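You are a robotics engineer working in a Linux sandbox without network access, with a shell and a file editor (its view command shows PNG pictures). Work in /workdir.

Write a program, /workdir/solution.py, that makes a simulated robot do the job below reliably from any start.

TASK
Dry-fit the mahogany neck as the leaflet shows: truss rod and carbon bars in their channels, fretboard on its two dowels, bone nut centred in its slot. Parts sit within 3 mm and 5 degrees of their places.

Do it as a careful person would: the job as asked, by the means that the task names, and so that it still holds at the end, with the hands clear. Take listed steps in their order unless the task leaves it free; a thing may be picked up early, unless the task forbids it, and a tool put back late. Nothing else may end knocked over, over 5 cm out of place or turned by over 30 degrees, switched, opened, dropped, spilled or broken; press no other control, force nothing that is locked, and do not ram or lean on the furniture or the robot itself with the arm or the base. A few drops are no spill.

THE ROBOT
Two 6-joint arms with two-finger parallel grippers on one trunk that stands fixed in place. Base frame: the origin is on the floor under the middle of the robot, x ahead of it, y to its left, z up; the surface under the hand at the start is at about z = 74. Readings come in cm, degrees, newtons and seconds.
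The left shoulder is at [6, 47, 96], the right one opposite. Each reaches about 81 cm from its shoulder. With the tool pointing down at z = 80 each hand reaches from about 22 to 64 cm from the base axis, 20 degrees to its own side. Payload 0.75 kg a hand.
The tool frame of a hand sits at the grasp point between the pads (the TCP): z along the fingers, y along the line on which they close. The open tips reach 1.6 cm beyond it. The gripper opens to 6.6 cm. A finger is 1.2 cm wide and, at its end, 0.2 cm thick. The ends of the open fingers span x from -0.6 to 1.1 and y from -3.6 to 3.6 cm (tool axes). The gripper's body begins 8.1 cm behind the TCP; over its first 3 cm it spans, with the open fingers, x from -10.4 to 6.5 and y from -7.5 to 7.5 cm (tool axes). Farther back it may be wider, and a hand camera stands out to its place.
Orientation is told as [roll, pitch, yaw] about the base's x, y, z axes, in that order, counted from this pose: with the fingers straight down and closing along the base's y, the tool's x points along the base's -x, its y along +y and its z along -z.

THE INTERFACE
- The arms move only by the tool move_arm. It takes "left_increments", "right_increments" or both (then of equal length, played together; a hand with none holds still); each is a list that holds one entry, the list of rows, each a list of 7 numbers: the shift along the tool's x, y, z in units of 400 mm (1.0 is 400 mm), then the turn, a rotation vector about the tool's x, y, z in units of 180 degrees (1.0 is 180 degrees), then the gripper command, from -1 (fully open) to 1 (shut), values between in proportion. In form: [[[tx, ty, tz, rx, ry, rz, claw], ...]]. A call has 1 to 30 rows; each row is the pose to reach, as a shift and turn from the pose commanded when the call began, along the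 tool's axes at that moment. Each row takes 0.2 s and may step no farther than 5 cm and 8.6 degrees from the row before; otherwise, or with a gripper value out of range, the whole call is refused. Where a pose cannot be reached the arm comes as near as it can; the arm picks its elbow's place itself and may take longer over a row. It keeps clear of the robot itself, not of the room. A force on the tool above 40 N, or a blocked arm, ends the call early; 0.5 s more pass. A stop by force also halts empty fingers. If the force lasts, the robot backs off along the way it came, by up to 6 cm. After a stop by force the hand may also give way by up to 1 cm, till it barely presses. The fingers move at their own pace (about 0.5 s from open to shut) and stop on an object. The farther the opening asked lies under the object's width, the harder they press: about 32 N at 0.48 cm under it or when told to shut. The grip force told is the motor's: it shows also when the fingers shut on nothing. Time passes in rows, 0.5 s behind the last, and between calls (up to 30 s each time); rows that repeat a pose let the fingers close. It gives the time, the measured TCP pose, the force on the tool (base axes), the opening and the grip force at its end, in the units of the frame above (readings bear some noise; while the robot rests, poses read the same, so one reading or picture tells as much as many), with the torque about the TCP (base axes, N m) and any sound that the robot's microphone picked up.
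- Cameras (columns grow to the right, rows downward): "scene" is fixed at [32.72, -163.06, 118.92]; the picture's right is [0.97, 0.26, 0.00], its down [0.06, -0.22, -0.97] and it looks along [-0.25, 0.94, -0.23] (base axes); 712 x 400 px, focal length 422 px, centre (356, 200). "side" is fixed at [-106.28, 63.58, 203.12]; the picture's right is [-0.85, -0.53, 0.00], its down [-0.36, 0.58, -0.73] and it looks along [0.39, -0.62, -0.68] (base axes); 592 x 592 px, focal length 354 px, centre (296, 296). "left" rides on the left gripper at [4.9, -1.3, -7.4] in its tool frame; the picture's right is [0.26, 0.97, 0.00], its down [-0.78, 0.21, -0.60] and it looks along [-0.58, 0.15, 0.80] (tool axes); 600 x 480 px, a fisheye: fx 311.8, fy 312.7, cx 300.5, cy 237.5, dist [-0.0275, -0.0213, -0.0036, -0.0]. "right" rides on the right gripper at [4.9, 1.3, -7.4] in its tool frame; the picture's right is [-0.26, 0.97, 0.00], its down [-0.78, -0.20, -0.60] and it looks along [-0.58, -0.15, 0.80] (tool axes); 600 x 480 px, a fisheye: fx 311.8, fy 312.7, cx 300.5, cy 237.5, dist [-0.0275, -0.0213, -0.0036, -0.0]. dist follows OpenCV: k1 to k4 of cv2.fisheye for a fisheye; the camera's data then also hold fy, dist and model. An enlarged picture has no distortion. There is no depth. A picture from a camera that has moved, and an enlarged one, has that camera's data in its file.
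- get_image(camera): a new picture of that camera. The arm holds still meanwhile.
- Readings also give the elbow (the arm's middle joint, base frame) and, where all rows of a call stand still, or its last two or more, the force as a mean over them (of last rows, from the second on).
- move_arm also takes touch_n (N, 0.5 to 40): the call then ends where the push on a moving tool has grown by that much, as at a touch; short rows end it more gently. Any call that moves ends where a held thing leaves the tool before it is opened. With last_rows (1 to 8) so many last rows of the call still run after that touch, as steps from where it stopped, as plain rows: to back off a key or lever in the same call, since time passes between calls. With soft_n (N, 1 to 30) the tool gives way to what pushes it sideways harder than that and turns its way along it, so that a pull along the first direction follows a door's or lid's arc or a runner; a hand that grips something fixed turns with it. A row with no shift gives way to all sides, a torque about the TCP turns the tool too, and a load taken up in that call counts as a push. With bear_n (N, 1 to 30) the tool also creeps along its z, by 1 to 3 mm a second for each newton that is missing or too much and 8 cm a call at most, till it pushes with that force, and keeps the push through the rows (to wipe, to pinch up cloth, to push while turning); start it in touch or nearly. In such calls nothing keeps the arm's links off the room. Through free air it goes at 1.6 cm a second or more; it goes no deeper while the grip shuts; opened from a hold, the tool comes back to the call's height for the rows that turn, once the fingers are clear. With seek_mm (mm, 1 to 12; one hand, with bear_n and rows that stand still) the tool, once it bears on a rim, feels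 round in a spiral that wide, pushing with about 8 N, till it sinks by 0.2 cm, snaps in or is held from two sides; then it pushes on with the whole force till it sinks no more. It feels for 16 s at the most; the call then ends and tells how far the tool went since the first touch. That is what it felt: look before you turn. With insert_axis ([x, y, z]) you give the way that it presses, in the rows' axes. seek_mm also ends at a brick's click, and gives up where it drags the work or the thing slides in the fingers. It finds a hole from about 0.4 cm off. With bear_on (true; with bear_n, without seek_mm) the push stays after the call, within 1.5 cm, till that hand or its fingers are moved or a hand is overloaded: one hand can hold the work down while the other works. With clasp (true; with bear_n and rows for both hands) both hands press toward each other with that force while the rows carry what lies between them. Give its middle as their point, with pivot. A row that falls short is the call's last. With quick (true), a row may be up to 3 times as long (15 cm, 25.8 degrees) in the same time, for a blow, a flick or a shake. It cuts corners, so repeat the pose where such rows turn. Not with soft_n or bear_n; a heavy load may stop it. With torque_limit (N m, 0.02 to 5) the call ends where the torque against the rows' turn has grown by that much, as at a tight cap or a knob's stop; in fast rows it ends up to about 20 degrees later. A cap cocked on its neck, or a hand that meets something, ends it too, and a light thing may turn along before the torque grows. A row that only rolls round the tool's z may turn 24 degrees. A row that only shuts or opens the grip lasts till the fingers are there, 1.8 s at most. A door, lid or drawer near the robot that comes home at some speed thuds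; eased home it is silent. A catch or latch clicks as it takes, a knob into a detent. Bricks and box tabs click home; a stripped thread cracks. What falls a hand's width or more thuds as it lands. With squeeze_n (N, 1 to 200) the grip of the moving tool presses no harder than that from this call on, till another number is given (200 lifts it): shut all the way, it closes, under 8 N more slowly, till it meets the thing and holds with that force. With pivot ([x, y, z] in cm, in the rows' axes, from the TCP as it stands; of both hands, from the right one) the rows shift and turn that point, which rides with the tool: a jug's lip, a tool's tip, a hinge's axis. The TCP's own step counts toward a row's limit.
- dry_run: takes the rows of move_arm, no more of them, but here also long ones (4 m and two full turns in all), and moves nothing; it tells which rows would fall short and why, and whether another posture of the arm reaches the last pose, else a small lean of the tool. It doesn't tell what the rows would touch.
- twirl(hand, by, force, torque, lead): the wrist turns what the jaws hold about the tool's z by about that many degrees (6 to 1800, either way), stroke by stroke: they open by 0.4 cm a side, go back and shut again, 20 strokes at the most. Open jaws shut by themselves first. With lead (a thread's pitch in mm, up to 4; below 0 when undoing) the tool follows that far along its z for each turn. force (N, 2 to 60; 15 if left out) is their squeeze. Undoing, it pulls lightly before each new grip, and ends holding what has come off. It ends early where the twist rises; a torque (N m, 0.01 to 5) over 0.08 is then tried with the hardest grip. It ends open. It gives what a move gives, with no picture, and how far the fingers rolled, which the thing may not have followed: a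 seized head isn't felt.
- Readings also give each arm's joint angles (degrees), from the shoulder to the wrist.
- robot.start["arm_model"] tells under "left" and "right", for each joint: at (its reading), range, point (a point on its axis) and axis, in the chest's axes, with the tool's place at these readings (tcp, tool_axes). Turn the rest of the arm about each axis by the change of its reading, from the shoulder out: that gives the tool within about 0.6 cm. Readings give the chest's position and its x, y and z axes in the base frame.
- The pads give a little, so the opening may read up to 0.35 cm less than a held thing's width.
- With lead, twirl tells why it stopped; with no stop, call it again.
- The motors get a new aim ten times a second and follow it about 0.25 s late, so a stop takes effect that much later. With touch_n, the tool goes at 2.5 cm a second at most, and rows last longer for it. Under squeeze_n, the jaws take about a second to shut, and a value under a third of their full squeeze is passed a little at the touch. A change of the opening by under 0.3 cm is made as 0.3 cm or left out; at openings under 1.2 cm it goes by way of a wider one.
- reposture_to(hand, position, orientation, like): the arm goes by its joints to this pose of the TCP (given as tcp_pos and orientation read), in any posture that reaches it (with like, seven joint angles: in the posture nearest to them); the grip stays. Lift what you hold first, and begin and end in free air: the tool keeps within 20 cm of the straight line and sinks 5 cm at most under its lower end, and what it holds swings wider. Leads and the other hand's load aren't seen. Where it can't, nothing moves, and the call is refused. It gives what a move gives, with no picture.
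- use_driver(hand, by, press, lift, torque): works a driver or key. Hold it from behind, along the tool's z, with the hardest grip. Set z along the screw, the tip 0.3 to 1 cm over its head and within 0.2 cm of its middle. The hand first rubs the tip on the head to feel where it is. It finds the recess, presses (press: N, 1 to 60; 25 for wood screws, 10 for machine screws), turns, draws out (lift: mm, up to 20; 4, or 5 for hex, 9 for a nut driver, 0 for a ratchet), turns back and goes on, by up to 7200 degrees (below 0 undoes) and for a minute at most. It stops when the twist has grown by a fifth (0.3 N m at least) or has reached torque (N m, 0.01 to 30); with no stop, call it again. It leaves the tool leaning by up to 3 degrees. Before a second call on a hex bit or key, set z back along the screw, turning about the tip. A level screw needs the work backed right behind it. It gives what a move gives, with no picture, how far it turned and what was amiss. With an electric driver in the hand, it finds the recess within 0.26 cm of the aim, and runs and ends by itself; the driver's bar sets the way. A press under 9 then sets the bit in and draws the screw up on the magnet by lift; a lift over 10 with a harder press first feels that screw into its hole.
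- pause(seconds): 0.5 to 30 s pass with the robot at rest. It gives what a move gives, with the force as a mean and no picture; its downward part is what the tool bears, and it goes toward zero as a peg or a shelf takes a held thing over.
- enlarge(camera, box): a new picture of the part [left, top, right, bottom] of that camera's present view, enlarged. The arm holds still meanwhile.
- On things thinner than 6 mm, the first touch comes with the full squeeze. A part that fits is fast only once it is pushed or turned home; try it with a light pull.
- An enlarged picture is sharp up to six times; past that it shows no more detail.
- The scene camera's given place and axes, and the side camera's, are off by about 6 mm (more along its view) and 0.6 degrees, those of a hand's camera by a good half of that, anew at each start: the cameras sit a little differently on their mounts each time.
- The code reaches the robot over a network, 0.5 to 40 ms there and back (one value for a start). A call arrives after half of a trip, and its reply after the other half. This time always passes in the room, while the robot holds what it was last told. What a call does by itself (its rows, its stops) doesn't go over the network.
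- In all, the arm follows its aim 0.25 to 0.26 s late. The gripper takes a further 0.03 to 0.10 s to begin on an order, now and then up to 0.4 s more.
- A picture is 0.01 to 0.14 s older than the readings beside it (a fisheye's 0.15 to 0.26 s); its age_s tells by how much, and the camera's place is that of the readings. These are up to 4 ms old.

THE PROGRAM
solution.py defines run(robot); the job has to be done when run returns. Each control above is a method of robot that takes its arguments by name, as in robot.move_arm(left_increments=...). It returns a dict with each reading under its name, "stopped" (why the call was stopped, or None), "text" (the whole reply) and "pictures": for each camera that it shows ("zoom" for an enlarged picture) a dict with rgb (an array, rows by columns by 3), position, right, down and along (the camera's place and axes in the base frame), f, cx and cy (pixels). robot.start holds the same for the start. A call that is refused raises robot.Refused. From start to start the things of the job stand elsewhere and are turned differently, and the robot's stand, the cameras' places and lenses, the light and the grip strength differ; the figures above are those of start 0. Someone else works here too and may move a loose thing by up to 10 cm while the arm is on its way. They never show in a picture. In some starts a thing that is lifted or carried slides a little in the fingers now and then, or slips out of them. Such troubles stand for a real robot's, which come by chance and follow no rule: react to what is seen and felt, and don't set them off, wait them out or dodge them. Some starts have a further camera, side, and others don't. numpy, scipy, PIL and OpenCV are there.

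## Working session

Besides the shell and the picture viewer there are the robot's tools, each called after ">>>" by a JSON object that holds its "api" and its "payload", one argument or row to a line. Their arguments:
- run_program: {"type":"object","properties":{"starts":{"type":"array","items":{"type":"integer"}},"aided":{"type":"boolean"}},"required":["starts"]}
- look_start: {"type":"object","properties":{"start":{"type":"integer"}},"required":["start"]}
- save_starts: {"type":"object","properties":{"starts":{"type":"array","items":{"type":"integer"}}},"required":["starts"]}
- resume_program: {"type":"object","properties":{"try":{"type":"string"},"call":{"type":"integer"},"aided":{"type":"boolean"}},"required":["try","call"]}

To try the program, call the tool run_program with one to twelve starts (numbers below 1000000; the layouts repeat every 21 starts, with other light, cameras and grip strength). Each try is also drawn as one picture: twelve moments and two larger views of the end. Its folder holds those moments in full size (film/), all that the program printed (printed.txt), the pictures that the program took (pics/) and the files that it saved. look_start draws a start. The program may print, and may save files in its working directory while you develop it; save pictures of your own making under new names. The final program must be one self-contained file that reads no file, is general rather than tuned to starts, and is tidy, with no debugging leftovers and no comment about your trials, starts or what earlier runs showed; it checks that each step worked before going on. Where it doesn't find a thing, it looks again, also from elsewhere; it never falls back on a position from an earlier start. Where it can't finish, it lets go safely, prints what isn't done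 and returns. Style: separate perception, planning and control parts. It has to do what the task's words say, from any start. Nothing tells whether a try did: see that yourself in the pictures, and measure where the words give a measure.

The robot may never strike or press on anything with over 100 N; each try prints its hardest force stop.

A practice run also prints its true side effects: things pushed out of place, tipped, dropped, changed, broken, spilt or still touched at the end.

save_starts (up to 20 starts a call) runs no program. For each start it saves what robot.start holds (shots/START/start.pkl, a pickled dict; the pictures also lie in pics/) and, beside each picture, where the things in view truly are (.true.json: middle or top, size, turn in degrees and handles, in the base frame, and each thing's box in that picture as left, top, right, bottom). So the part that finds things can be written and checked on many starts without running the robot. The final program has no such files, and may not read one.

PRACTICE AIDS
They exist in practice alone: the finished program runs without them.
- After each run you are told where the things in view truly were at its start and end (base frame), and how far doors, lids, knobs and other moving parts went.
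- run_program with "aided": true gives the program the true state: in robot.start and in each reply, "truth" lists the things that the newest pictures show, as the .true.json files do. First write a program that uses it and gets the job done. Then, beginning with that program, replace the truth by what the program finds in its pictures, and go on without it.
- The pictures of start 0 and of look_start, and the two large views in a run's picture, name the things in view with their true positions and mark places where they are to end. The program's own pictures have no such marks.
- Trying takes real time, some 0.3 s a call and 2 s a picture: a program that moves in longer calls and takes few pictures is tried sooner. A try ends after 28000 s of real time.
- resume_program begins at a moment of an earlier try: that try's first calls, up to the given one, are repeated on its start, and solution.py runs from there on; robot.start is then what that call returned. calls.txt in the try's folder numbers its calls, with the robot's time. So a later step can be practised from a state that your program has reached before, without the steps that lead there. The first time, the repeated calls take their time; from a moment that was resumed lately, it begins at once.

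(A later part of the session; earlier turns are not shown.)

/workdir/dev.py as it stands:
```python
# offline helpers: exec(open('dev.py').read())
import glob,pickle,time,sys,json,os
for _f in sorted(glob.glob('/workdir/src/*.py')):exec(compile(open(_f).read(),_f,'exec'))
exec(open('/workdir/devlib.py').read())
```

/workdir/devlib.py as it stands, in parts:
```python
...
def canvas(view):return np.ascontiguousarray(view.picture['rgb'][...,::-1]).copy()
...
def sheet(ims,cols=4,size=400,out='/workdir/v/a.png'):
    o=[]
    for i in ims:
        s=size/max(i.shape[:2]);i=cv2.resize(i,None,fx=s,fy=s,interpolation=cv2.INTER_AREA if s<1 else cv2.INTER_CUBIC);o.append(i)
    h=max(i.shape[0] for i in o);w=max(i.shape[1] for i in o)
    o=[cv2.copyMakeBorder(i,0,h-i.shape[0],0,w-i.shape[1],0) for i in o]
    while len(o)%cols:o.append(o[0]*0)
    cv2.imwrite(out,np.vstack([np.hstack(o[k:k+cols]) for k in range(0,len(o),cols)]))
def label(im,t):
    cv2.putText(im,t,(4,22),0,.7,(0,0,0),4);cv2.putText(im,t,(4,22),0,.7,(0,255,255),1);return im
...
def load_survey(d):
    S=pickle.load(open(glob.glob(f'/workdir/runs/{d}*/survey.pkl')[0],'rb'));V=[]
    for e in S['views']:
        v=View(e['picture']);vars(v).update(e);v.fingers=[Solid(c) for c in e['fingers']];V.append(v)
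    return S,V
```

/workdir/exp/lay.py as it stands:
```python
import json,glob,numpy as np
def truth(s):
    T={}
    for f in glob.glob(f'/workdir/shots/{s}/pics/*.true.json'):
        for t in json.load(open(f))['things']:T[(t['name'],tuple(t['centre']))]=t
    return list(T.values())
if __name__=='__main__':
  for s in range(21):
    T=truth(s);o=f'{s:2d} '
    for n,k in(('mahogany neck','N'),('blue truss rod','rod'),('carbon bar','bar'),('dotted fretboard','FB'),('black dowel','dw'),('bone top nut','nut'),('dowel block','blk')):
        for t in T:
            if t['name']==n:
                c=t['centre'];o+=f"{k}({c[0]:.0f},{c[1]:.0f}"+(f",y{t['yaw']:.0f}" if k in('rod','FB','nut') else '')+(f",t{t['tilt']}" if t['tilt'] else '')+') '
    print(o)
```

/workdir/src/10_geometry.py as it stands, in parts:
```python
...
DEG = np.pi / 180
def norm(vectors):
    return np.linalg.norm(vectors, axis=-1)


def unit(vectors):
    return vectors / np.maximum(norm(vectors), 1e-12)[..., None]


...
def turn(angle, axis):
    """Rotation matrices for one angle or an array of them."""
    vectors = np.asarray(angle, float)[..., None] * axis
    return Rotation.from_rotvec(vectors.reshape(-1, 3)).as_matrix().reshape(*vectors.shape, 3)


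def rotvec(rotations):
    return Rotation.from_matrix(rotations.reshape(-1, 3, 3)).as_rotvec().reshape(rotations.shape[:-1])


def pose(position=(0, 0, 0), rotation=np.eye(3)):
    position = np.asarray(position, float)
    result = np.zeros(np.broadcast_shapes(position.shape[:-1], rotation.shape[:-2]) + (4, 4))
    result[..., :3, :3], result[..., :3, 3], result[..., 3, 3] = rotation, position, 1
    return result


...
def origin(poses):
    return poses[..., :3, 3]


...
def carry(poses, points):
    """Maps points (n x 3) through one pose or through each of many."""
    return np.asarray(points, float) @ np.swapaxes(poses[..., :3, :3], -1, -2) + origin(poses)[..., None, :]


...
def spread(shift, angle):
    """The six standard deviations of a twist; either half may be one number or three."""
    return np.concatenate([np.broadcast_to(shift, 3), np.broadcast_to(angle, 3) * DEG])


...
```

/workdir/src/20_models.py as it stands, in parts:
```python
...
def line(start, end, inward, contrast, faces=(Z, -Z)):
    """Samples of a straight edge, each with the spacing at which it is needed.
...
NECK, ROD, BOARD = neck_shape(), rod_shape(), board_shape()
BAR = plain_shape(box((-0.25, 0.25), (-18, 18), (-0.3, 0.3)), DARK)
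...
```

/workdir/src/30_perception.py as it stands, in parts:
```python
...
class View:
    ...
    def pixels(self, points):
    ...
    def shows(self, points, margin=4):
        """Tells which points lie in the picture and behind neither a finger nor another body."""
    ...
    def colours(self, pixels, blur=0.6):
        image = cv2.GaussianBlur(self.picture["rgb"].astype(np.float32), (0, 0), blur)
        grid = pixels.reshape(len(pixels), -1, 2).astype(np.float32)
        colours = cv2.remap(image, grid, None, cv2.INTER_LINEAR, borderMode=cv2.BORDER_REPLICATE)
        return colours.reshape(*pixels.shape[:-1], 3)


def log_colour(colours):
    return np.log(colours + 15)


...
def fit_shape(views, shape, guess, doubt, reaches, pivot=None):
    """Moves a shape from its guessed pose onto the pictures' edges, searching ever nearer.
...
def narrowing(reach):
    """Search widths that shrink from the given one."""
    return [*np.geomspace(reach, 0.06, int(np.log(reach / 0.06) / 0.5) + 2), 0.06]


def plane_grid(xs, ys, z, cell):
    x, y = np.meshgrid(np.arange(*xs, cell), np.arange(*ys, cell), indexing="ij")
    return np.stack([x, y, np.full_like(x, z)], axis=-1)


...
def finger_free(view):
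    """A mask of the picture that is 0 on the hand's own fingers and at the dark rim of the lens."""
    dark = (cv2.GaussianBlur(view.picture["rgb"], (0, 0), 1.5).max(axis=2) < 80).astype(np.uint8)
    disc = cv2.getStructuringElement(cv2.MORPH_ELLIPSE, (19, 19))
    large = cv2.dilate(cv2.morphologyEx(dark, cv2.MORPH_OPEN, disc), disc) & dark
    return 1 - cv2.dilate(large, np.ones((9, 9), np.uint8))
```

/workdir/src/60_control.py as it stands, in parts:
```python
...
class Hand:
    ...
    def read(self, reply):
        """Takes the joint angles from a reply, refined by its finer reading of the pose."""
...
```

```bash
cd /workdir && for s in 5 6 18 7; do cat runs/017_start$s/out.txt; done
```

```text
[  1    8s] first right sup 0.91/212 x 0.50/2 d [ 59.666 -10.093  73.207  -1.511   0.596   3.494] [] at [ 38. -20.  98.]
[  2   14s] first right sup 0.98/1164 x 0.98/87 d [-0.705 -1.162  0.553  0.854  1.418  0.03 ] [] at [ -3. -21.  22.]
[  3   18s] look right sup 0.96/901 x 0.93/61 d [-0.215 -0.099  0.033 -0.228 -0.481 -0.015] [0.56] at [ -1. -23.  19.]
[  4   22s] look right sup 0.89/575 x 0.67/6 d [ 0.077 -0.488  0.246 -0.067 -1.714  0.053] [0.58] at [  5. -11.  18.]
[  5   29s] look right sup 0.93/815 x 0.98/43 d [-0.36   0.071 -0.326 -0.435 -0.06  -0.14 ] [0.45] at [-1.  3. 17.]
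[  6   32s] look right sup 0.98/576 x 0.97/31 d [ 0.075  0.008  0.045 -0.06   0.174 -0.054] [0.29] at [-10.   3.  19.]
[  7   37s] look right sup 0.98/665 x 0.88/26 d [ 0.067 -0.102  0.054  0.139  0.106  0.043] [0.25] at [-12. -10.  19.]
[  8   40s] look right sup 0.97/528 x 0.91/44 d [ 0.071 -0.012  0.105  0.053  0.262 -0.025] [0.23] at [ -9. -26.  19.]
[  9   43s] look right sup 0.92/596 x 0.67/46 d [-0.048  0.021  0.21  -0.102 -0.413  0.08 ] [0.23] at [  5. -29.  18.]
[ 10   52s] first left sup 0.88/110 x 1.00/20 d [ 59.462 -17.443  72.528   0.767   1.089  -1.227] [] at [38.  4. 98.]
[ 11   57s] first left sup 0.95/192 x 0.91/22 d [ 59.071 -17.1    72.665   0.659   0.91   -1.119] [] at [42. 12. 98.]
[ 12   63s] first left sup 0.97/974 x 0.98/133 d [ 0.239  0.16   0.142  0.306 -0.126  0.108] [] at [-10.  22.  20.]
[ 13   66s] look left sup 0.90/675 x 0.84/103 d [-0.212 -0.044  0.128  0.077 -0.113 -0.193] [0.72] at [-3. 27. 18.]
[ 14   70s] look left sup 0.91/883 x 1.00/66 d [-0.067  0.219 -0.112 -0.291 -0.919  0.314] [0.46] at [-2. 20. 23.]
[ 15   76s] look left sup 0.97/1052 x 0.94/34 d [-0.134  0.149 -0.01  -0.19  -0.049 -0.042] [0.38] at [-8.  6. 21.]
[ 16   79s] look left sup 0.88/769 x 0.82/28 d [-0.006  0.042  0.004  0.052 -0.07  -0.101] [0.24] at [-17.   3.  14.]
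[ 17   84s] look left sup 0.88/670 x 0.98/48 d [ 0.092 -0.042  0.012 -0.137  0.034 -0.02 ] [0.24] at [-17.  18.  17.]
[ 18   87s] look left sup 0.88/479 x 0.97/64 d [ 0.077 -0.039  0.014 -0.054  0.124 -0.162] [0.27] at [-17.  23.  18.]
[ 19   90s] look left sup 0.92/559 x 0.77/82 d [-0.006 -0.005  0.06   0.249  0.094  0.206] [0.2] at [-2. 25. 16.]
[ 0.082 -2.711  0.039] [ 0.439  0.335  3.446  0.337 -0.24  -0.096 -0.792 -1.343  4.325] [ 0.184 -0.012 -0.602  0.4  ] [-0.04   0.11   0.001  0.015  0.132  0.016]
[0.944 0.984 0.297] [ 0.092 -0.041 -1.074 -0.103  0.19  -0.258  0.432 -0.848 -1.6  ] [ 0.167 -0.098  0.193  0.058] [ 0.072 -0.045  0.042  0.043 -0.19  -0.006]
[  1    7s] first right sup 0.96/222 x 0.88/17 d [50.823  7.591 75.408 -2.234 -1.885  0.248] [] at [ 38. -20.  98.]
[  2   13s] first right sup 0.98/1123 x 0.94/89 d [-0.195  0.459  0.107 -0.4   -0.748 -0.242] [] at [ -3. -23.  22.]
[  3   17s] look right sup 0.97/897 x 0.97/64 d [-0.086  0.077  0.022 -0.125 -0.324  0.014] [0.53] at [ -1. -23.  19.]
[  4   22s] look right sup 0.92/755 x 0.86/7 d [-0.44   0.079  0.065  0.366 -0.45   0.188] [0.66] at [  3. -11.  18.]
[  5   25s] look right sup 0.94/844 x 0.76/54 d [ 0.041 -0.112 -0.221  0.089  0.336 -0.103] [0.3] at [-2. -1. 16.]
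[  6   28s] look right sup 0.97/593 x 0.86/59 d [ 0.176  0.078  0.044  0.082  0.198 -0.027] [0.29] at [-14.   3.  18.]
[  7   32s] look right sup 0.97/685 x 0.86/14 d [ 0.108 -0.053 -0.045  0.075  0.184  0.156] [0.29] at [-14. -14.  19.]
[  8   35s] look right sup 0.96/528 x 0.93/44 d [ 0.042  0.     0.164 -0.011  0.216  0.008] [0.23] at [ -9. -25.  19.]
[  9   39s] look right sup 0.94/595 x 0.89/46 d [-0.111 -0.036  0.187 -0.242 -0.485  0.029] [0.22] at [  5. -29.  19.]
[ 10   47s] first left sup 0.99/240 x 0.83/6 d [50.794  5.584 75.208 -1.223 -1.569 -0.029] [] at [38.  4. 97.]
[ 11   53s] first left sup 0.98/949 x 1.00/125 d [-0.228 -0.143 -0.02   0.237 -0.565 -0.014] [] at [-3. 15. 22.]
[ 12   57s] look left sup 0.98/630 x 1.00/89 d [ 0.016 -0.128  0.021  0.245 -0.111  0.014] [0.66] at [-1. 23. 20.]
[ 13   60s] look left sup 0.84/580 x 1.00/31 d [-0.004  0.064  0.005 -0.113 -0.117  0.038] [0.48] at [ 5. 11. 19.]
[ 14   66s] look left sup 0.97/782 x 0.85/27 d [-0.02   0.26   0.017 -0.218 -0.053 -0.045] [0.41] at [-2. -3. 17.]
[ 15   69s] look left sup 0.97/505 x 0.83/23 d [ 0.012  0.092  0.105 -0.238  0.218 -0.041] [0.31] at [-10.  -1.  19.]
[ 16   73s] look left sup 0.98/605 x 1.00/58 d [ 0.051  0.085 -0.026  0.087  0.226 -0.056] [0.27] at [-12.   6.  19.]
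[ 17   76s] look left sup 0.96/434 x 0.81/53 d [ 0.073 -0.043  0.02   0.072  0.19  -0.008] [0.23] at [-9. 25. 19.]
[ 18   79s] look left sup 0.87/467 x 0.84/64 d [-0.065 -0.101  0.127  0.08  -0.336 -0.005] [0.23] at [ 7. 25. 19.]
[-0.331  0.937  0.013] [ 0.642 -0.067 -1.387 -0.135  0.37  -0.111  3.238  0.217 -1.522] [ 0.068 -0.073  0.123  0.55 ] [ 0.008  0.017  0.035 -0.026 -0.076 -0.005]
[ 0.011 -0.029  0.46 ] [-0.16   0.117  0.287  0.031  0.311  0.223 -0.881  1.643  0.535] [-0.066 -0.024 -0.011 -0.346] [ 0.072 -0.009  0.029 -0.067 -0.137  0.002]
[  1    7s] first right sup 1.00/234 x 0.50/2 d [ 51.516 -16.74   74.702   1.075  -1.069  -0.366] [] at [ 38. -20.  98.]
[  2   13s] first right sup 0.98/1127 x 0.97/90 d [-0.048 -0.072  0.112 -0.124 -0.429  0.278] [] at [ -3. -21.  22.]
[  3   17s] look right sup 0.96/888 x 0.95/57 d [-0.043  0.044 -0.004 -0.154 -0.185 -0.127] [0.56] at [ -1. -22.  19.]
[  4   21s] look right sup 0.92/554 x 0.67/6 d [-0.38  -0.158  0.28   0.002 -1.166 -0.017] [0.57] at [  5. -11.  19.]
[  5   27s] look right sup 0.89/731 x 1.00/39 d [ 0.078  0.245 -0.145  0.06   0.351 -0.059] [0.44] at [ 3.  3. 19.]
[  6   31s] look right sup 0.94/581 x 0.97/31 d [ 0.138 -0.058 -0.036 -0.02   0.515 -0.171] [0.34] at [-10.   3.  19.]
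[  7   35s] look right sup 0.95/671 x 0.89/27 d [ 0.033 -0.095  0.025  0.115  0.128  0.042] [0.25] at [-12. -10.  19.]
[  8   38s] look right sup 0.93/535 x 0.95/43 d [ 0.052 -0.036  0.116  0.005  0.189  0.038] [0.23] at [ -9. -25.  19.]
[  9   41s] look right sup 0.96/542 x 0.95/38 d [-0.05   0.035  0.102 -0.063 -0.476  0.095] [0.22] at [  7. -25.  19.]
[ 10   53s] first left sup 0.97/196 x 0.93/30 d [ 51.981 -16.882  74.468  -0.812  -0.308  -2.124] [] at [42. 12. 98.]
[ 11   59s] first left sup 0.98/923 x 1.00/124 d [ 0.161  0.227 -0.007 -0.579 -1.049 -0.189] [] at [-5. 20. 22.]
[ 12   62s] look left sup 0.96/674 x 0.87/102 d [-0.282 -0.052  0.132  0.41   0.109  0.262] [0.61] at [-3. 27. 19.]
[ 13   66s] look left sup 0.96/891 x 1.00/62 d [-0.075  0.213 -0.184 -0.32  -0.852  0.258] [0.58] at [-3. 20. 23.]
[ 14   71s] look left sup 0.99/1041 x 1.00/29 d [-0.084  0.211 -0.09   0.043  0.348 -0.181] [0.53] at [-2. 11. 21.]
[ 15   75s] look left sup 0.89/796 x 0.83/29 d [ 0.079  0.057 -0.023  0.234 -0.073 -0.11 ] [0.31] at [-17.   3.  15.]
[ 16   79s] look left sup 0.97/578 x 1.00/54 d [ 0.148 -0.02  -0.038 -0.083 -0.017  0.021] [0.28] at [-15.  16.  28.]
[ 17   82s] look left sup 0.98/455 x 0.98/57 d [-0.026  0.018 -0.012 -0.123  0.093 -0.047] [0.23] at [-13.  23.  19.]
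[ 18   85s] look left sup 0.91/479 x 0.85/60 d [-0.085 -0.05   0.044  0.257 -0.224 -0.071] [0.22] at [ 5. 29. 19.]
[ 0.289 -0.127 -0.163] [ 0.28  -0.005 -0.072 -0.008 -0.096 -0.313  0.148  2.217 -0.475] [ 0.247  0.029  0.389 -0.354] [-0.055 -0.021  0.002 -0.006 -0.089 -0.002]
[2.26  1.365 0.437] [-0.016  0.148 -2.239 -0.217  0.4   -0.386  0.626  1.669 -2.23 ] [ 0.046  0.013  0.533 -0.112] [ 0.091 -0.073  0.015  0.297 -0.134 -0.008]
[  1    7s] first right sup 0.78/163 x 1.00/1 d [ 62.93  -19.127  73.425   0.681  -0.143   0.402] [] at [ 38. -20.  98.]
[  2   14s] first right sup 0.93/1159 x 0.87/87 d [ 0.123  3.158  0.552 -2.579  1.809 -4.009] [] at [ -3. -22.  22.]
[  3   18s] look right sup 0.94/946 x 0.86/77 d [0.048 0.014 0.105 0.205 0.839 0.023] [0.57] at [ -3. -26.  19.]
[  4   22s] look right sup 0.88/750 x 0.86/7 d [-0.766  0.358 -0.016  0.517 -0.711  0.354] [0.57] at [  3. -11.  18.]
[  5   26s] look right sup 0.96/738 x 0.98/57 d [ 0.036 -0.051 -0.137 -0.177 -0.204 -0.242] [0.42] at [-3.  7. 17.]
[  6   32s] look right sup 0.96/701 x 0.96/45 d [-0.009 -0.02  -0.148  0.016  0.303 -0.02 ] [0.39] at [-14.   3.  18.]
[  7   36s] look right sup 0.98/675 x 0.88/26 d [ 0.015 -0.113  0.043  0.046 -0.071  0.023] [0.25] at [-11. -10.  19.]
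[  8   39s] look right sup 0.97/542 x 0.91/44 d [ 0.079 -0.006  0.055 -0.039  0.1   -0.028] [0.22] at [ -9. -25.  19.]
[  9   42s] look right sup 0.96/600 x 0.95/57 d [ 0.103  0.027  0.005  0.133  0.112 -0.013] [0.24] at [ -0. -23.  26.]
[ 10   52s] first left sup 0.29/314 x 0.07/29 d [ 49.303 -12.316  72.705   2.705   0.639   6.918] [] at [38.  4. 98.]
[ 11   58s] first left sup 0.85/181 x 0.94/17 d [ 67.131 -10.236  69.806  -1.561   3.264   2.76 ] [] at [42. 12. 98.]
[ 12   64s] first left sup 0.97/973 x 1.00/132 d [ 0.538  0.355  0.586 -0.787  1.089 -0.7  ] [] at [-10.  22.  20.]
[ 13   67s] look left sup 0.93/703 x 0.83/105 d [-0.024 -0.018  0.104  0.067  0.132  0.177] [0.55] at [-8. 28. 16.]
[ 14   74s] look left sup 0.94/959 x 1.00/71 d [-0.135  0.278 -0.047 -0.65  -1.211  0.143] [0.93] at [-2. 23. 20.]
[ 15   77s] look left sup 0.97/1012 x 0.93/15 d [-0.068  0.107  0.027 -0.086 -0.077 -0.169] [0.45] at [-13.  10.  29.]
[ 16   81s] look left sup 0.91/860 x 0.89/19 d [ 0.07   0.074  0.06   0.032  0.107 -0.062] [0.27] at [-21.   7.  21.]
[ 17   85s] look left sup 0.89/680 x 1.00/49 d [ 0.072 -0.003  0.007 -0.085 -0.043 -0.004] [0.21] at [-16.  18.  17.]
[ 18   88s] look left sup 0.91/435 x 0.76/70 d [-0.047 -0.081  0.112  0.127  0.162  0.022] [0.22] at [-12.  30.  18.]
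[ 19   92s] look left sup 0.94/543 x 0.89/76 d [-0.072 -0.009  0.054  0.137 -0.019  0.073] [0.19] at [-2. 29. 16.]
[-2.114  1.702 -0.241] [ 0.532  0.058 -3.583 -0.353 -0.039 -0.598  1.655 -1.774 -3.73 ] [0.197 0.018 0.627 0.73 ] [-0.076  0.017 -0.014 -0.019 -0.142 -0.013]
[-0.707 -0.343  0.187] [ 0.279 -0.115 -0.023 -0.001  0.409 -0.219  4.812 -1.196 -0.46 ] [-0.026 -0.034  0.058 -0.22 ] [ 0.085 -0.077  0.041  0.015 -0.189 -0.002]
```

```bash
cd /workdir && cat > /tmp/a.py <<'EOF'
exec(open('/workdir/dev.py').read())
S,V=load_survey('017_start5')
print(len(V))
sheet([label(canvas(v),str(i)) for i,v in enumerate(V[:21])],cols=6,size=300)
EOF
python3 /tmp/a.py
```

```text
42
```

View /workdir/v/a.png

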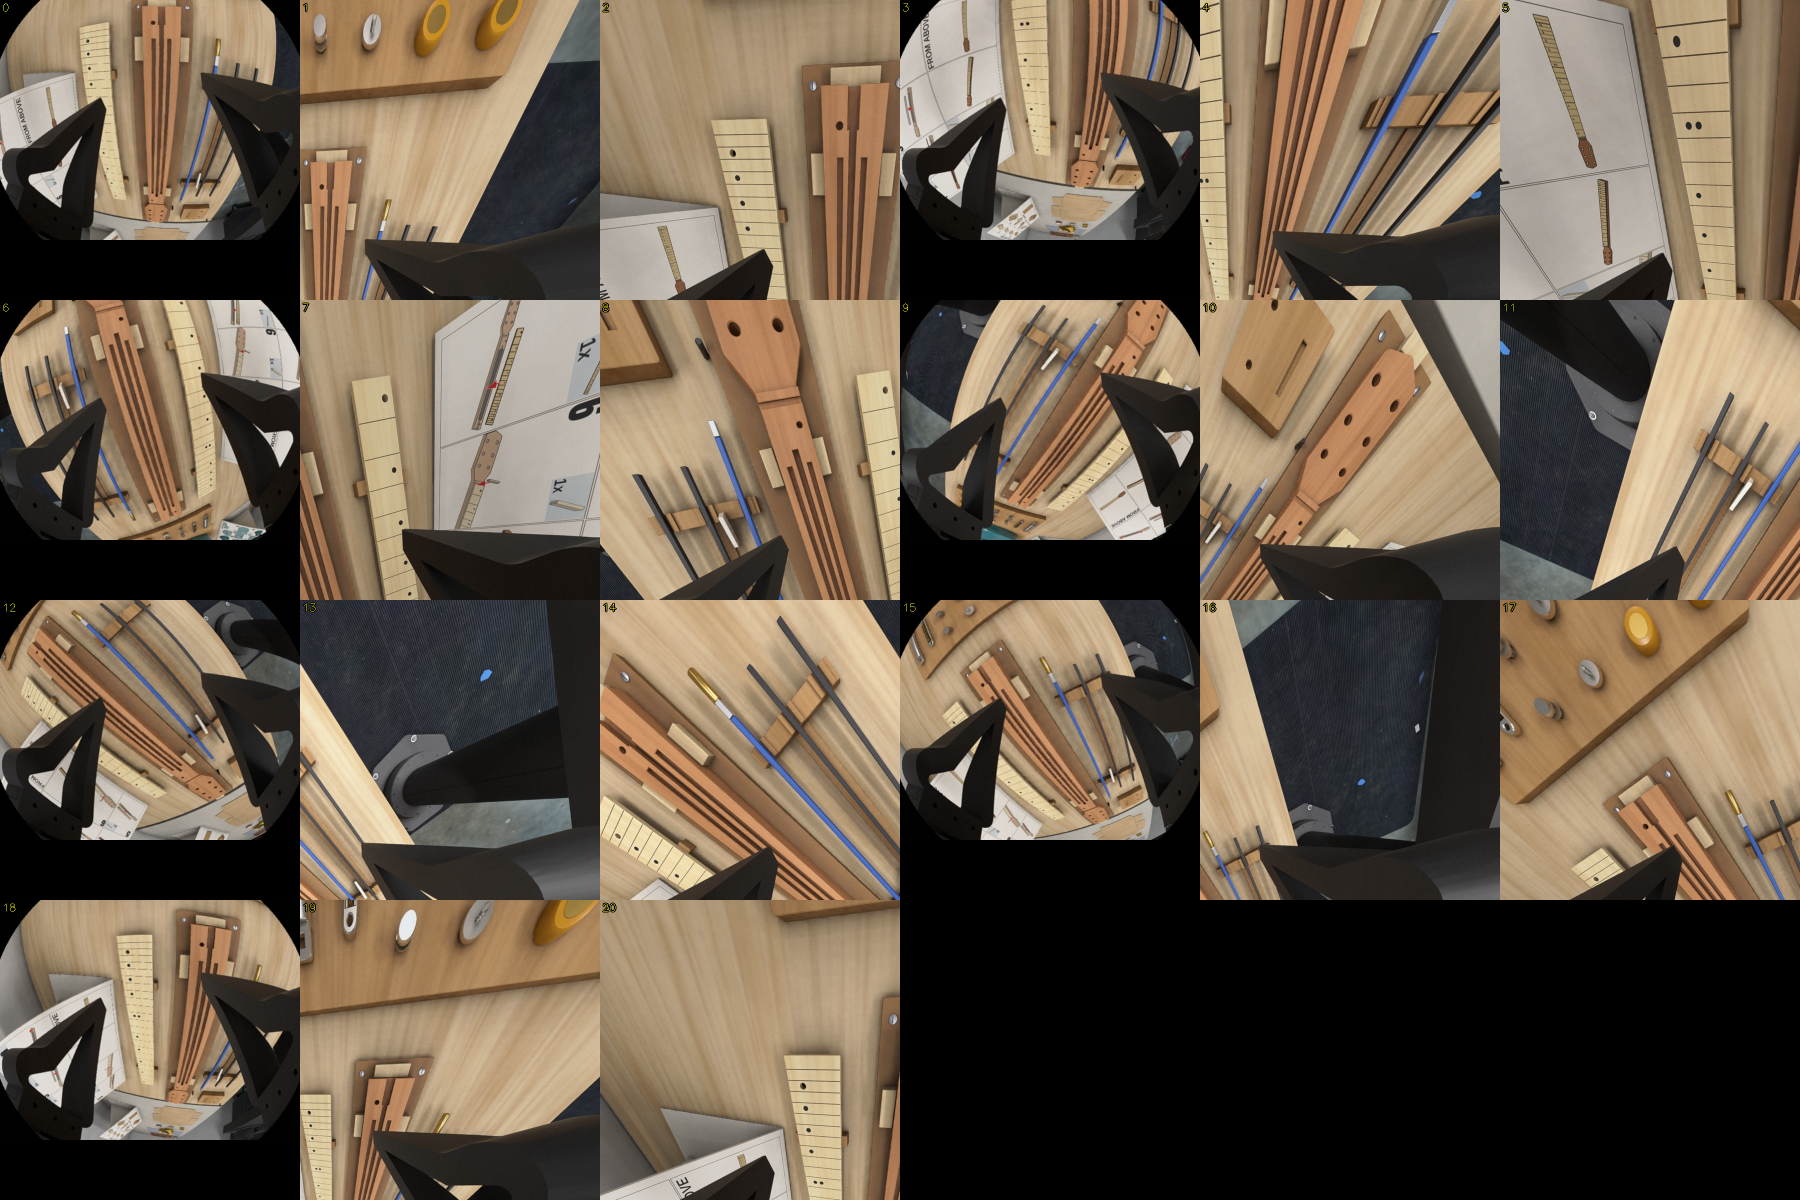

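```bash
cd /workdir && cat > /tmp/a.py <<'EOF'
exec(open('/workdir/dev.py').read())
def ortho(V,z,cell=.125):
    G=plane_grid((-27,25),(-40,38),z,cell);st=[]
    for v in V:
        v.screens=[]
        px=v.pixels(G).astype(np.float32)
        ok=v.shows(G.reshape(-1,3)).reshape(G.shape[:2])&(cv2.remap(finger_free(v),px,None,cv2.INTER_NEAREST)>0)
        res=norm(G-v.eye)/v.focal/ (unit(v.eye-G)[...,2])
        ok&=res<.2
        c=log_colour(v.colours(px))
        c[~ok]=np.nan;st.append(c)
    return G,np.array(st)
import warnings;warnings.simplefilter('ignore')
ims=[]
for d in('017_start5','017_start6','017_start18','017_start7'):
    S,V=load_survey(d);t=time.time()
    G,st=ortho(V,1.8);print(time.time()-t)
    m=np.nanmedian(st,0)
    for k in range(2):
        st-=np.nan_to_num(np.nanmedian((st-m).reshape(len(st),-1,3),1))[:,None,None]
        m=np.nanmedian(st,0)
    ims.append(np.nan_to_num(np.exp(m)-15).clip(0,255).astype(np.uint8)[...,::-1].copy())
    print(time.time()-t,np.percentile((~np.isnan(st[...,0])).sum(0),[1,10,50,90]))
sheet(ims,2,900)
EOF
python3 /tmp/a.py
```

```text
5.607754707336426
9.084649562835693 [ 0.  2.  8. 17.]
5.1399595737457275
8.517180681228638 [ 0.  2.  8. 17.]
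5.305469274520874
8.668800830841064 [ 0.  2.  8. 17.]
5.5561842918396
8.88521695137024 [ 0.  2.  8. 16.]
```

View /workdir/v/a.png

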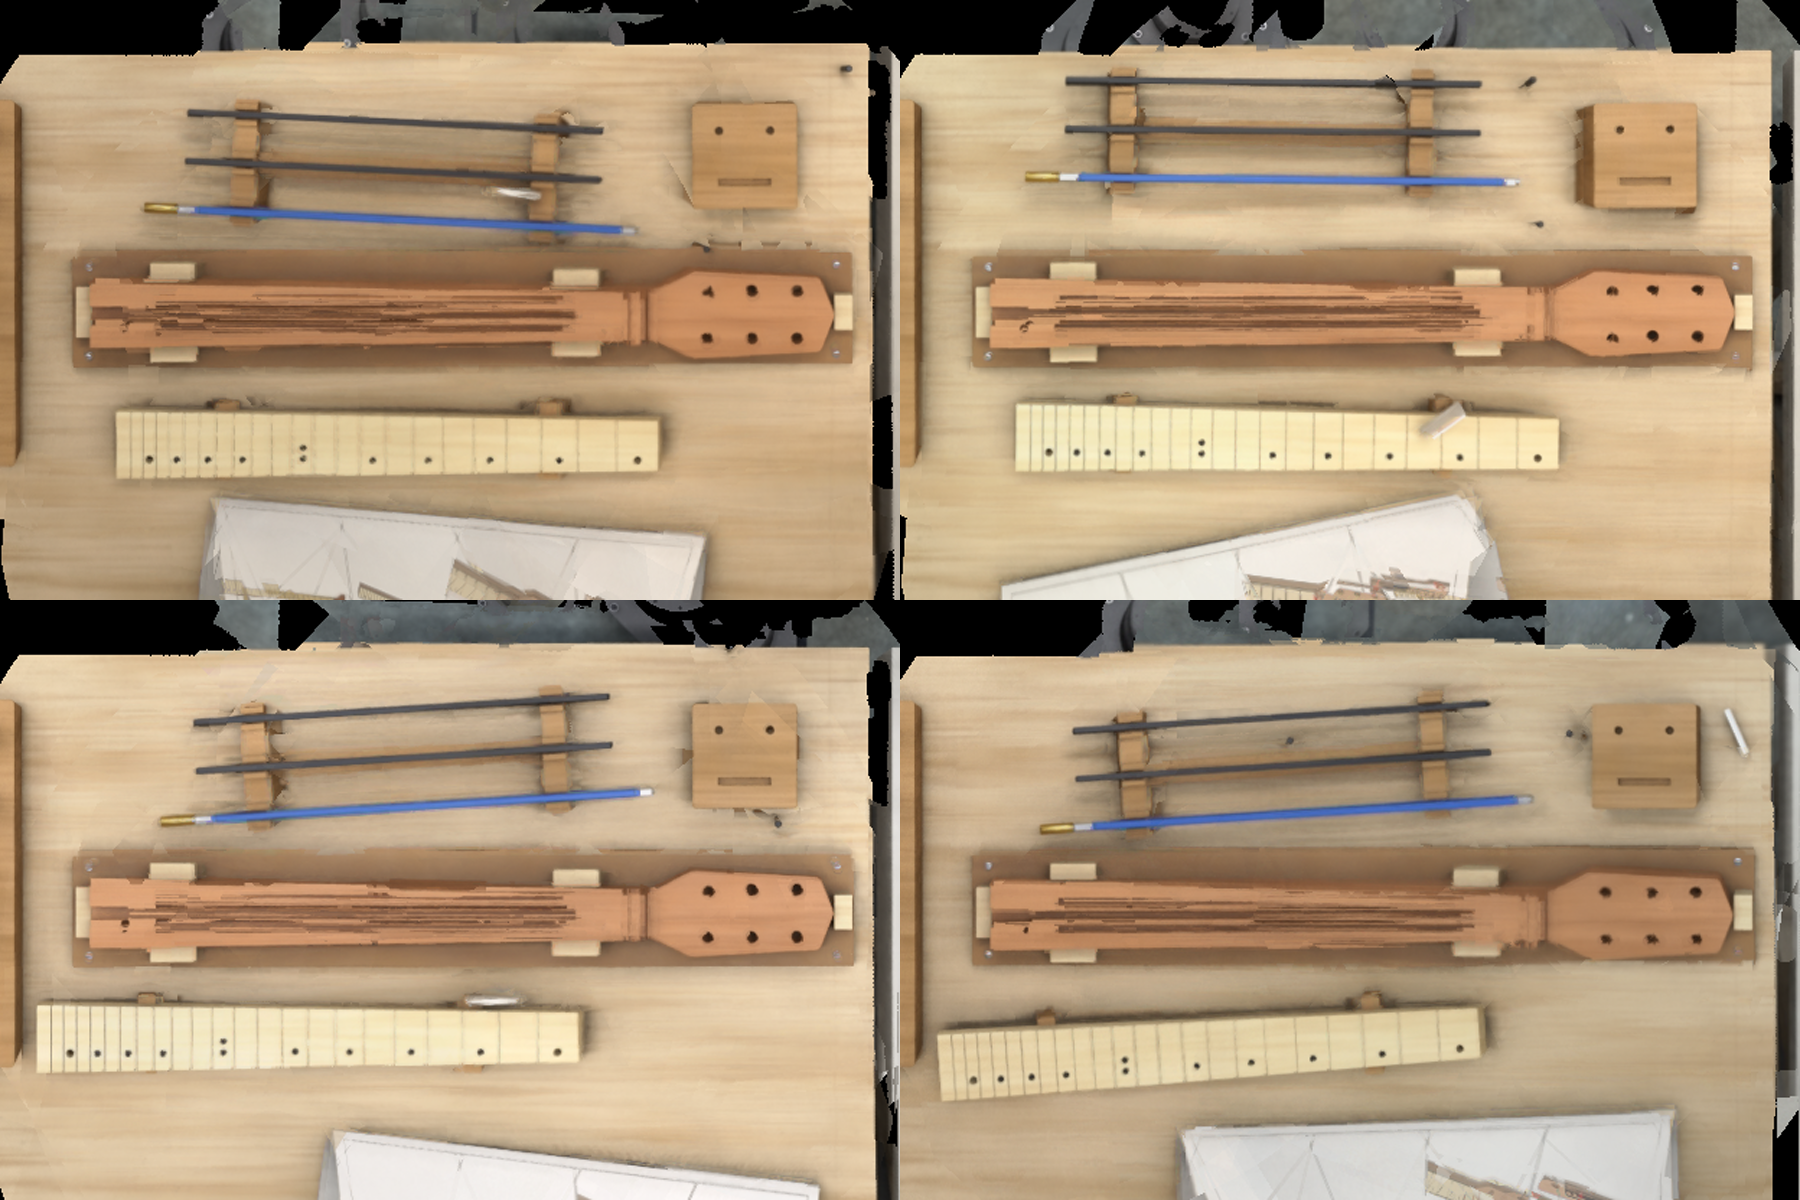

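```bash
cd /workdir && cat >> devlib.py <<'EOF'
def part_ortho(V,place,xs,ys,z,cell,maxres=.06,best=5):
    import warnings;warnings.simplefilter('ignore')
    G0=plane_grid(xs,ys,z,cell);G=carry(place,G0.reshape(-1,3)).reshape(G0.shape);st=[];rs=[]
    for v in V:
        px=v.pixels(G).astype(np.float32)
        ok=v.shows(G.reshape(-1,3)).reshape(G.shape[:2])&(cv2.remap(finger_free(v),px,None,cv2.INTER_NEAREST)>0)
        res=norm(G-v.eye)/v.focal/ (unit(v.eye-G)@place[:3,2])
        ok&=(res<maxres)&(res>0)
        if not ok.any():continue
        c=v.colours(px,.3);c[~ok]=np.nan;st.append(c)
    m=np.nanmedian(np.array(st),0)
    return np.nan_to_num(m).clip(0,255).astype(np.uint8)[...,::-1].copy()
def ticks(im,xs,ys,cell):
    for y in range(int(np.ceil(ys[0])),int(ys[1])+1):
        c=int(round((y-ys[0])/cell));cv2.line(im,(c,0),(c,7),(255,255,0));cv2.putText(im,str(y),(c+2,16),0,.35,(255,0,0),1)
    for x in range(int(np.ceil(xs[0])),int(xs[1])+1):
        c=int(round((x-xs[0])/cell));cv2.line(im,(0,c),(7,c),(255,255,0));cv2.putText(im,str(x),(8,c+3),0,.35,(255,0,0),1)
    return im
EOF
cat > /tmp/a.py <<'EOF'
exec(open('/workdir/dev.py').read())
S,V=load_survey('017_start5')
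for v in V:v.screens=NECK.solids
def T(x,y,z,yaw):return pose((x-58,y+15.4,z-74),turn((yaw+90)*DEG,Z))
ims=[]
f=fit_shape(V,BOARD,T(69.5,-21.9,75.7,-90),spread(.3,1),narrowing(.3));print(origin(f.place),rotvec(f.place[:3,:3])/DEG,f.support,f.cross_support)
for ys in((-24.5,.5),(-.5,24.5)):ims.append(ticks(part_ortho(V,f.place,(-4,4),ys,.3,.0139),(-4,4),ys,.0139))
f=fit_shape(V,ROD,T(49.9,-21.6,75.85,-93),spread(.3,1),narrowing(.3));print(origin(f.place),rotvec(f.place[:3,:3])/DEG,f.support,f.cross_support)
for ys in((-24.5,.5),(-.5,24.5)):ims.append(ticks(part_ortho(V,f.place,(-1.5,1.5),ys,.45,.0139),(-1.5,1.5),ys,.0139))
cv2.imwrite('v/a.png',np.vstack(ims))
EOF
python3 /tmp/a.py; python3 - <<'EOF'
import sys;sys.path.insert(0,'/workdir/exp')
from lay import *
seen=set()
for s in (5,0,7):
  for t in truth(s):
    if t['name'] not in seen and any(k in t['name'] for k in('rod','bar','board','dowel','nut','rest','leaflet','neck')):
        seen.add(t['name']);print({k:v for k,v in t.items() if k!='box'})
EOF
```

```text
[11.45  -6.467  1.705] [ 0.018  0.586 -0.081] 0.7642893272635306 0.7252535007242877
[-8.086 -6.229  1.792] [ 0.052 -0.922 -2.676] 0.8600299401197605 0.6
{'name': 'blue truss rod', 'centre': [49.9, -21.6, 75.8], 'size': [42.8, 0.9, 0.9], 'yaw': -93.0, 'tilt': 0, 'foot_top_z': [75.4, 76.3]}
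{'name': 'carbon bar', 'centre': [41.5, -21.2, 75.7], 'size': [36.0, 0.5, 0.6], 'yaw': -93.0, 'tilt': 0, 'foot_top_z': [75.4, 76.0]}
{'name': 'dotted fretboard', 'centre': [69.5, -21.9, 75.7], 'size': [47.0, 5.8, 0.6], 'yaw': -90.0, 'tilt': 0, 'foot_top_z': [75.4, 76.0]}
{'name': 'black dowel', 'centre': [37.0, 18.0, 74.9], 'size': [0.6, 0.6, 1.8], 'yaw': 50.0, 'tilt': 0, 'foot_top_z': [74.0, 75.8]}
{'name': 'bone top nut', 'centre': [47.7, -10.7, 75.5], 'size': [4.3, 0.5, 1.2], 'yaw': -96.0, 'tilt': 26, 'foot_top_z': [74.0, 76.9]}
{'name': 'dowel block', 'centre': [44.5, 9.0, 75.0], 'size': [9.0, 9.0, 2.0], 'yaw': -90.0, 'tilt': 0, 'foot_top_z': [74.0, 76.0]}
{'name': 'rod rest', 'centre': [45.7, -21.4, 74.8], 'size': [28.0, 11.2, 1.6], 'yaw': -93.0, 'tilt': 0, 'foot_top_z': [74.0, 75.6]}
{'name': 'mahogany neck', 'centre': [58.0, -15.4, 76.0], 'size': [64.1, 7.4, 2.2], 'yaw': -90.0, 'tilt': 0, 'foot_top_z': [74.9, 77.1]}
```

View /workdir/v/a.png

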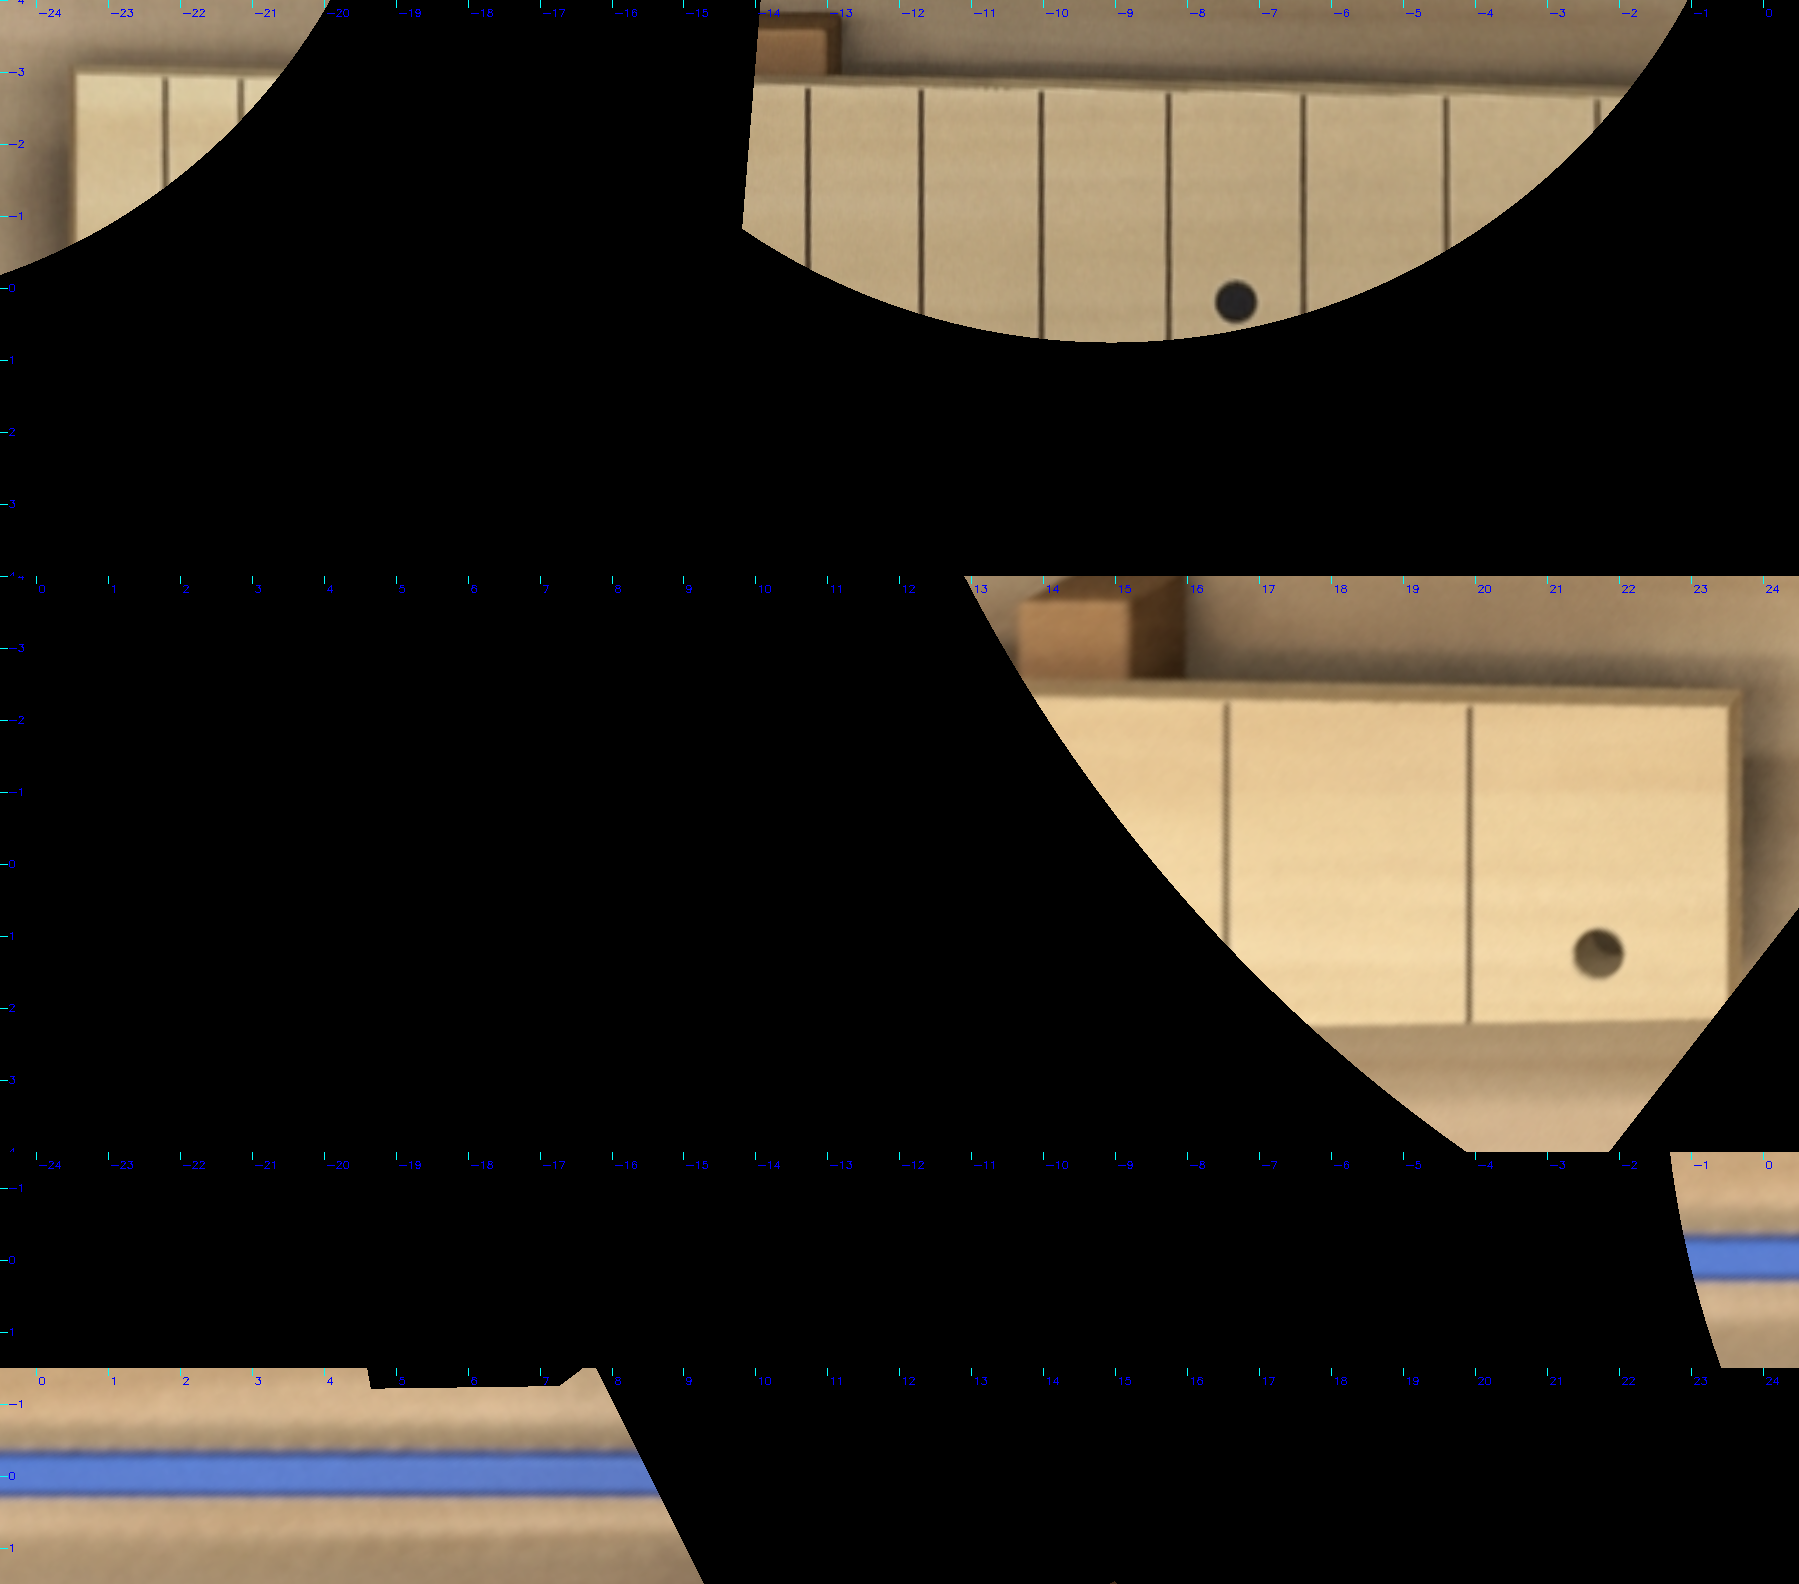

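```bash
cd /workdir && cat > /tmp/a.py <<'EOF'
exec(open('/workdir/dev.py').read())
from scipy.signal import find_peaks
TR={'5':((58,-15.4),(69.5,-21.9,-90),(49.9,-21.6,-93),(45.7,-21.4,-93)),'6':((53,4.6),(64.1,-2,-91),(41.5,-3.3,-91),(37.3,-3.2,-91)),
'18':((53,-15.4),(63.8,-28.8,-90),(43.8,-20.2,-87),(39.7,-20.5,-87)),'7':((63,-15.4),(74.9,-28.6,-86),(54.5,-22,-86),(50.3,-22.2,-86))}
B=[];R=[];RR=[];BR=[]
for s,(n,b,r,m) in TR.items():
    S,V=load_survey('017_start'+s)
    for v in V:v.screens=NECK.solids
    T=lambda p,z:pose((p[0]-n[0],p[1]-n[1],z),turn((p[2]+90)*DEG,Z))
    f=fit_shape(V,BOARD,T(b,1.7),spread(.3,1),narrowing(.3));print('board',origin(f.place)-origin(T(b,1.7)),rotvec(f.place[:3,:3])/DEG,f.support,f.cross_support)
    im=part_ortho(V,f.place,(-4,4),(-24.5,24.5),.3,.02,.11);B.append(im)
    pr=im[int(2.6/.02):int(3.4/.02)].astype(float).mean((0,2));pk=find_peaks(-gaussian_filter1d(pr,1.5),prominence=12)[0];print((pk*.02-24.5).round(2))
    g=cv2.GaussianBlur(im.max(2),(0,0),2);k,l,st,c=cv2.connectedComponentsWithStats(((g<110)&(g>5)).astype(np.uint8))
    print([(round(y*.02-4,2),round(x*.02-24.5,2),round(np.sqrt(a/np.pi)*.02,2)) for (x,y),a in sorted(zip(c.tolist(),st[:,4].tolist())) if 300<a<1500 and abs(y*.02-4)<2])
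    BR.append(part_ortho(V,pose(origin(f.place)*(1,1,0),turn(rotvec(f.place[:3,:3])[2],Z)),(-5,5),(-24.5,24.5),1.4,.02,.11))
    f=fit_shape(V,ROD,T(r,1.85),spread((.3,.02,.3),1),narrowing(.3));print('rod',origin(f.place)-origin(T(r,1.85)),rotvec(f.place[:3,:3])/DEG,f.support,f.cross_support)
    R.append(part_ortho(V,f.place,(-1,1),(-24.5,24.5),.4,.02,.11))
    f=fit_shape(V,BAR,T(m,1.7),spread(.3,1),narrowing(.3));print('bar',origin(f.place)-origin(T(m,1.7)),rotvec(f.place[:3,:3])/DEG,f.support,f.cross_support)
    RR.append(part_ortho(V,pose(origin(f.place)*(1,1,0),turn(rotvec(f.place[:3,:3])[2],Z)),(-7,7),(-24.5,24.5),1.4,.02,.11))
pickle.dump((B,R,RR,BR),open('/tmp/o.pkl','wb'))
c=lambda im,a,b:im[:,int((a+24.5)/.02):int((b+24.5)/.02)]
top=np.vstack([np.hstack([ticks(c(r,-23,-13).copy(),(-1,1),(-23,-13),.02),ticks(c(r,15,23).copy(),(-1,1),(15,23),.02)]) for r in R])
rr=np.hstack([ticks(c(RR[1],-16,-9).copy(),(-7,7),(-16,-9),.02),ticks(c(RR[3],7,18).copy(),(-7,7),(7,18),.02)])
br=np.hstack([ticks(c(BR[0],-18,-9).copy(),(-5,5),(-18,-9),.02),ticks(c(BR[3],9,18).copy(),(-5,5),(9,18),.02)])
print(top.shape,rr.shape,br.shape)
w=min(top.shape[1],rr.shape[1],br.shape[1])
L=np.vstack([top[:,:w],br[:,:w]]);Rr=cv2.copyMakeBorder(rr[:,:w],0,L.shape[0]-rr.shape[0],0,0,0)
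cv2.imwrite('v/a.png',np.hstack([L,Rr]))
EOF
python3 /tmp/a.py
```

```text
Still running in the background as job /tmp/bash_jobs.1000/e3b548b90251 (pid 2825).bash:  2828 Killed                     python3 /tmp/a.py
```

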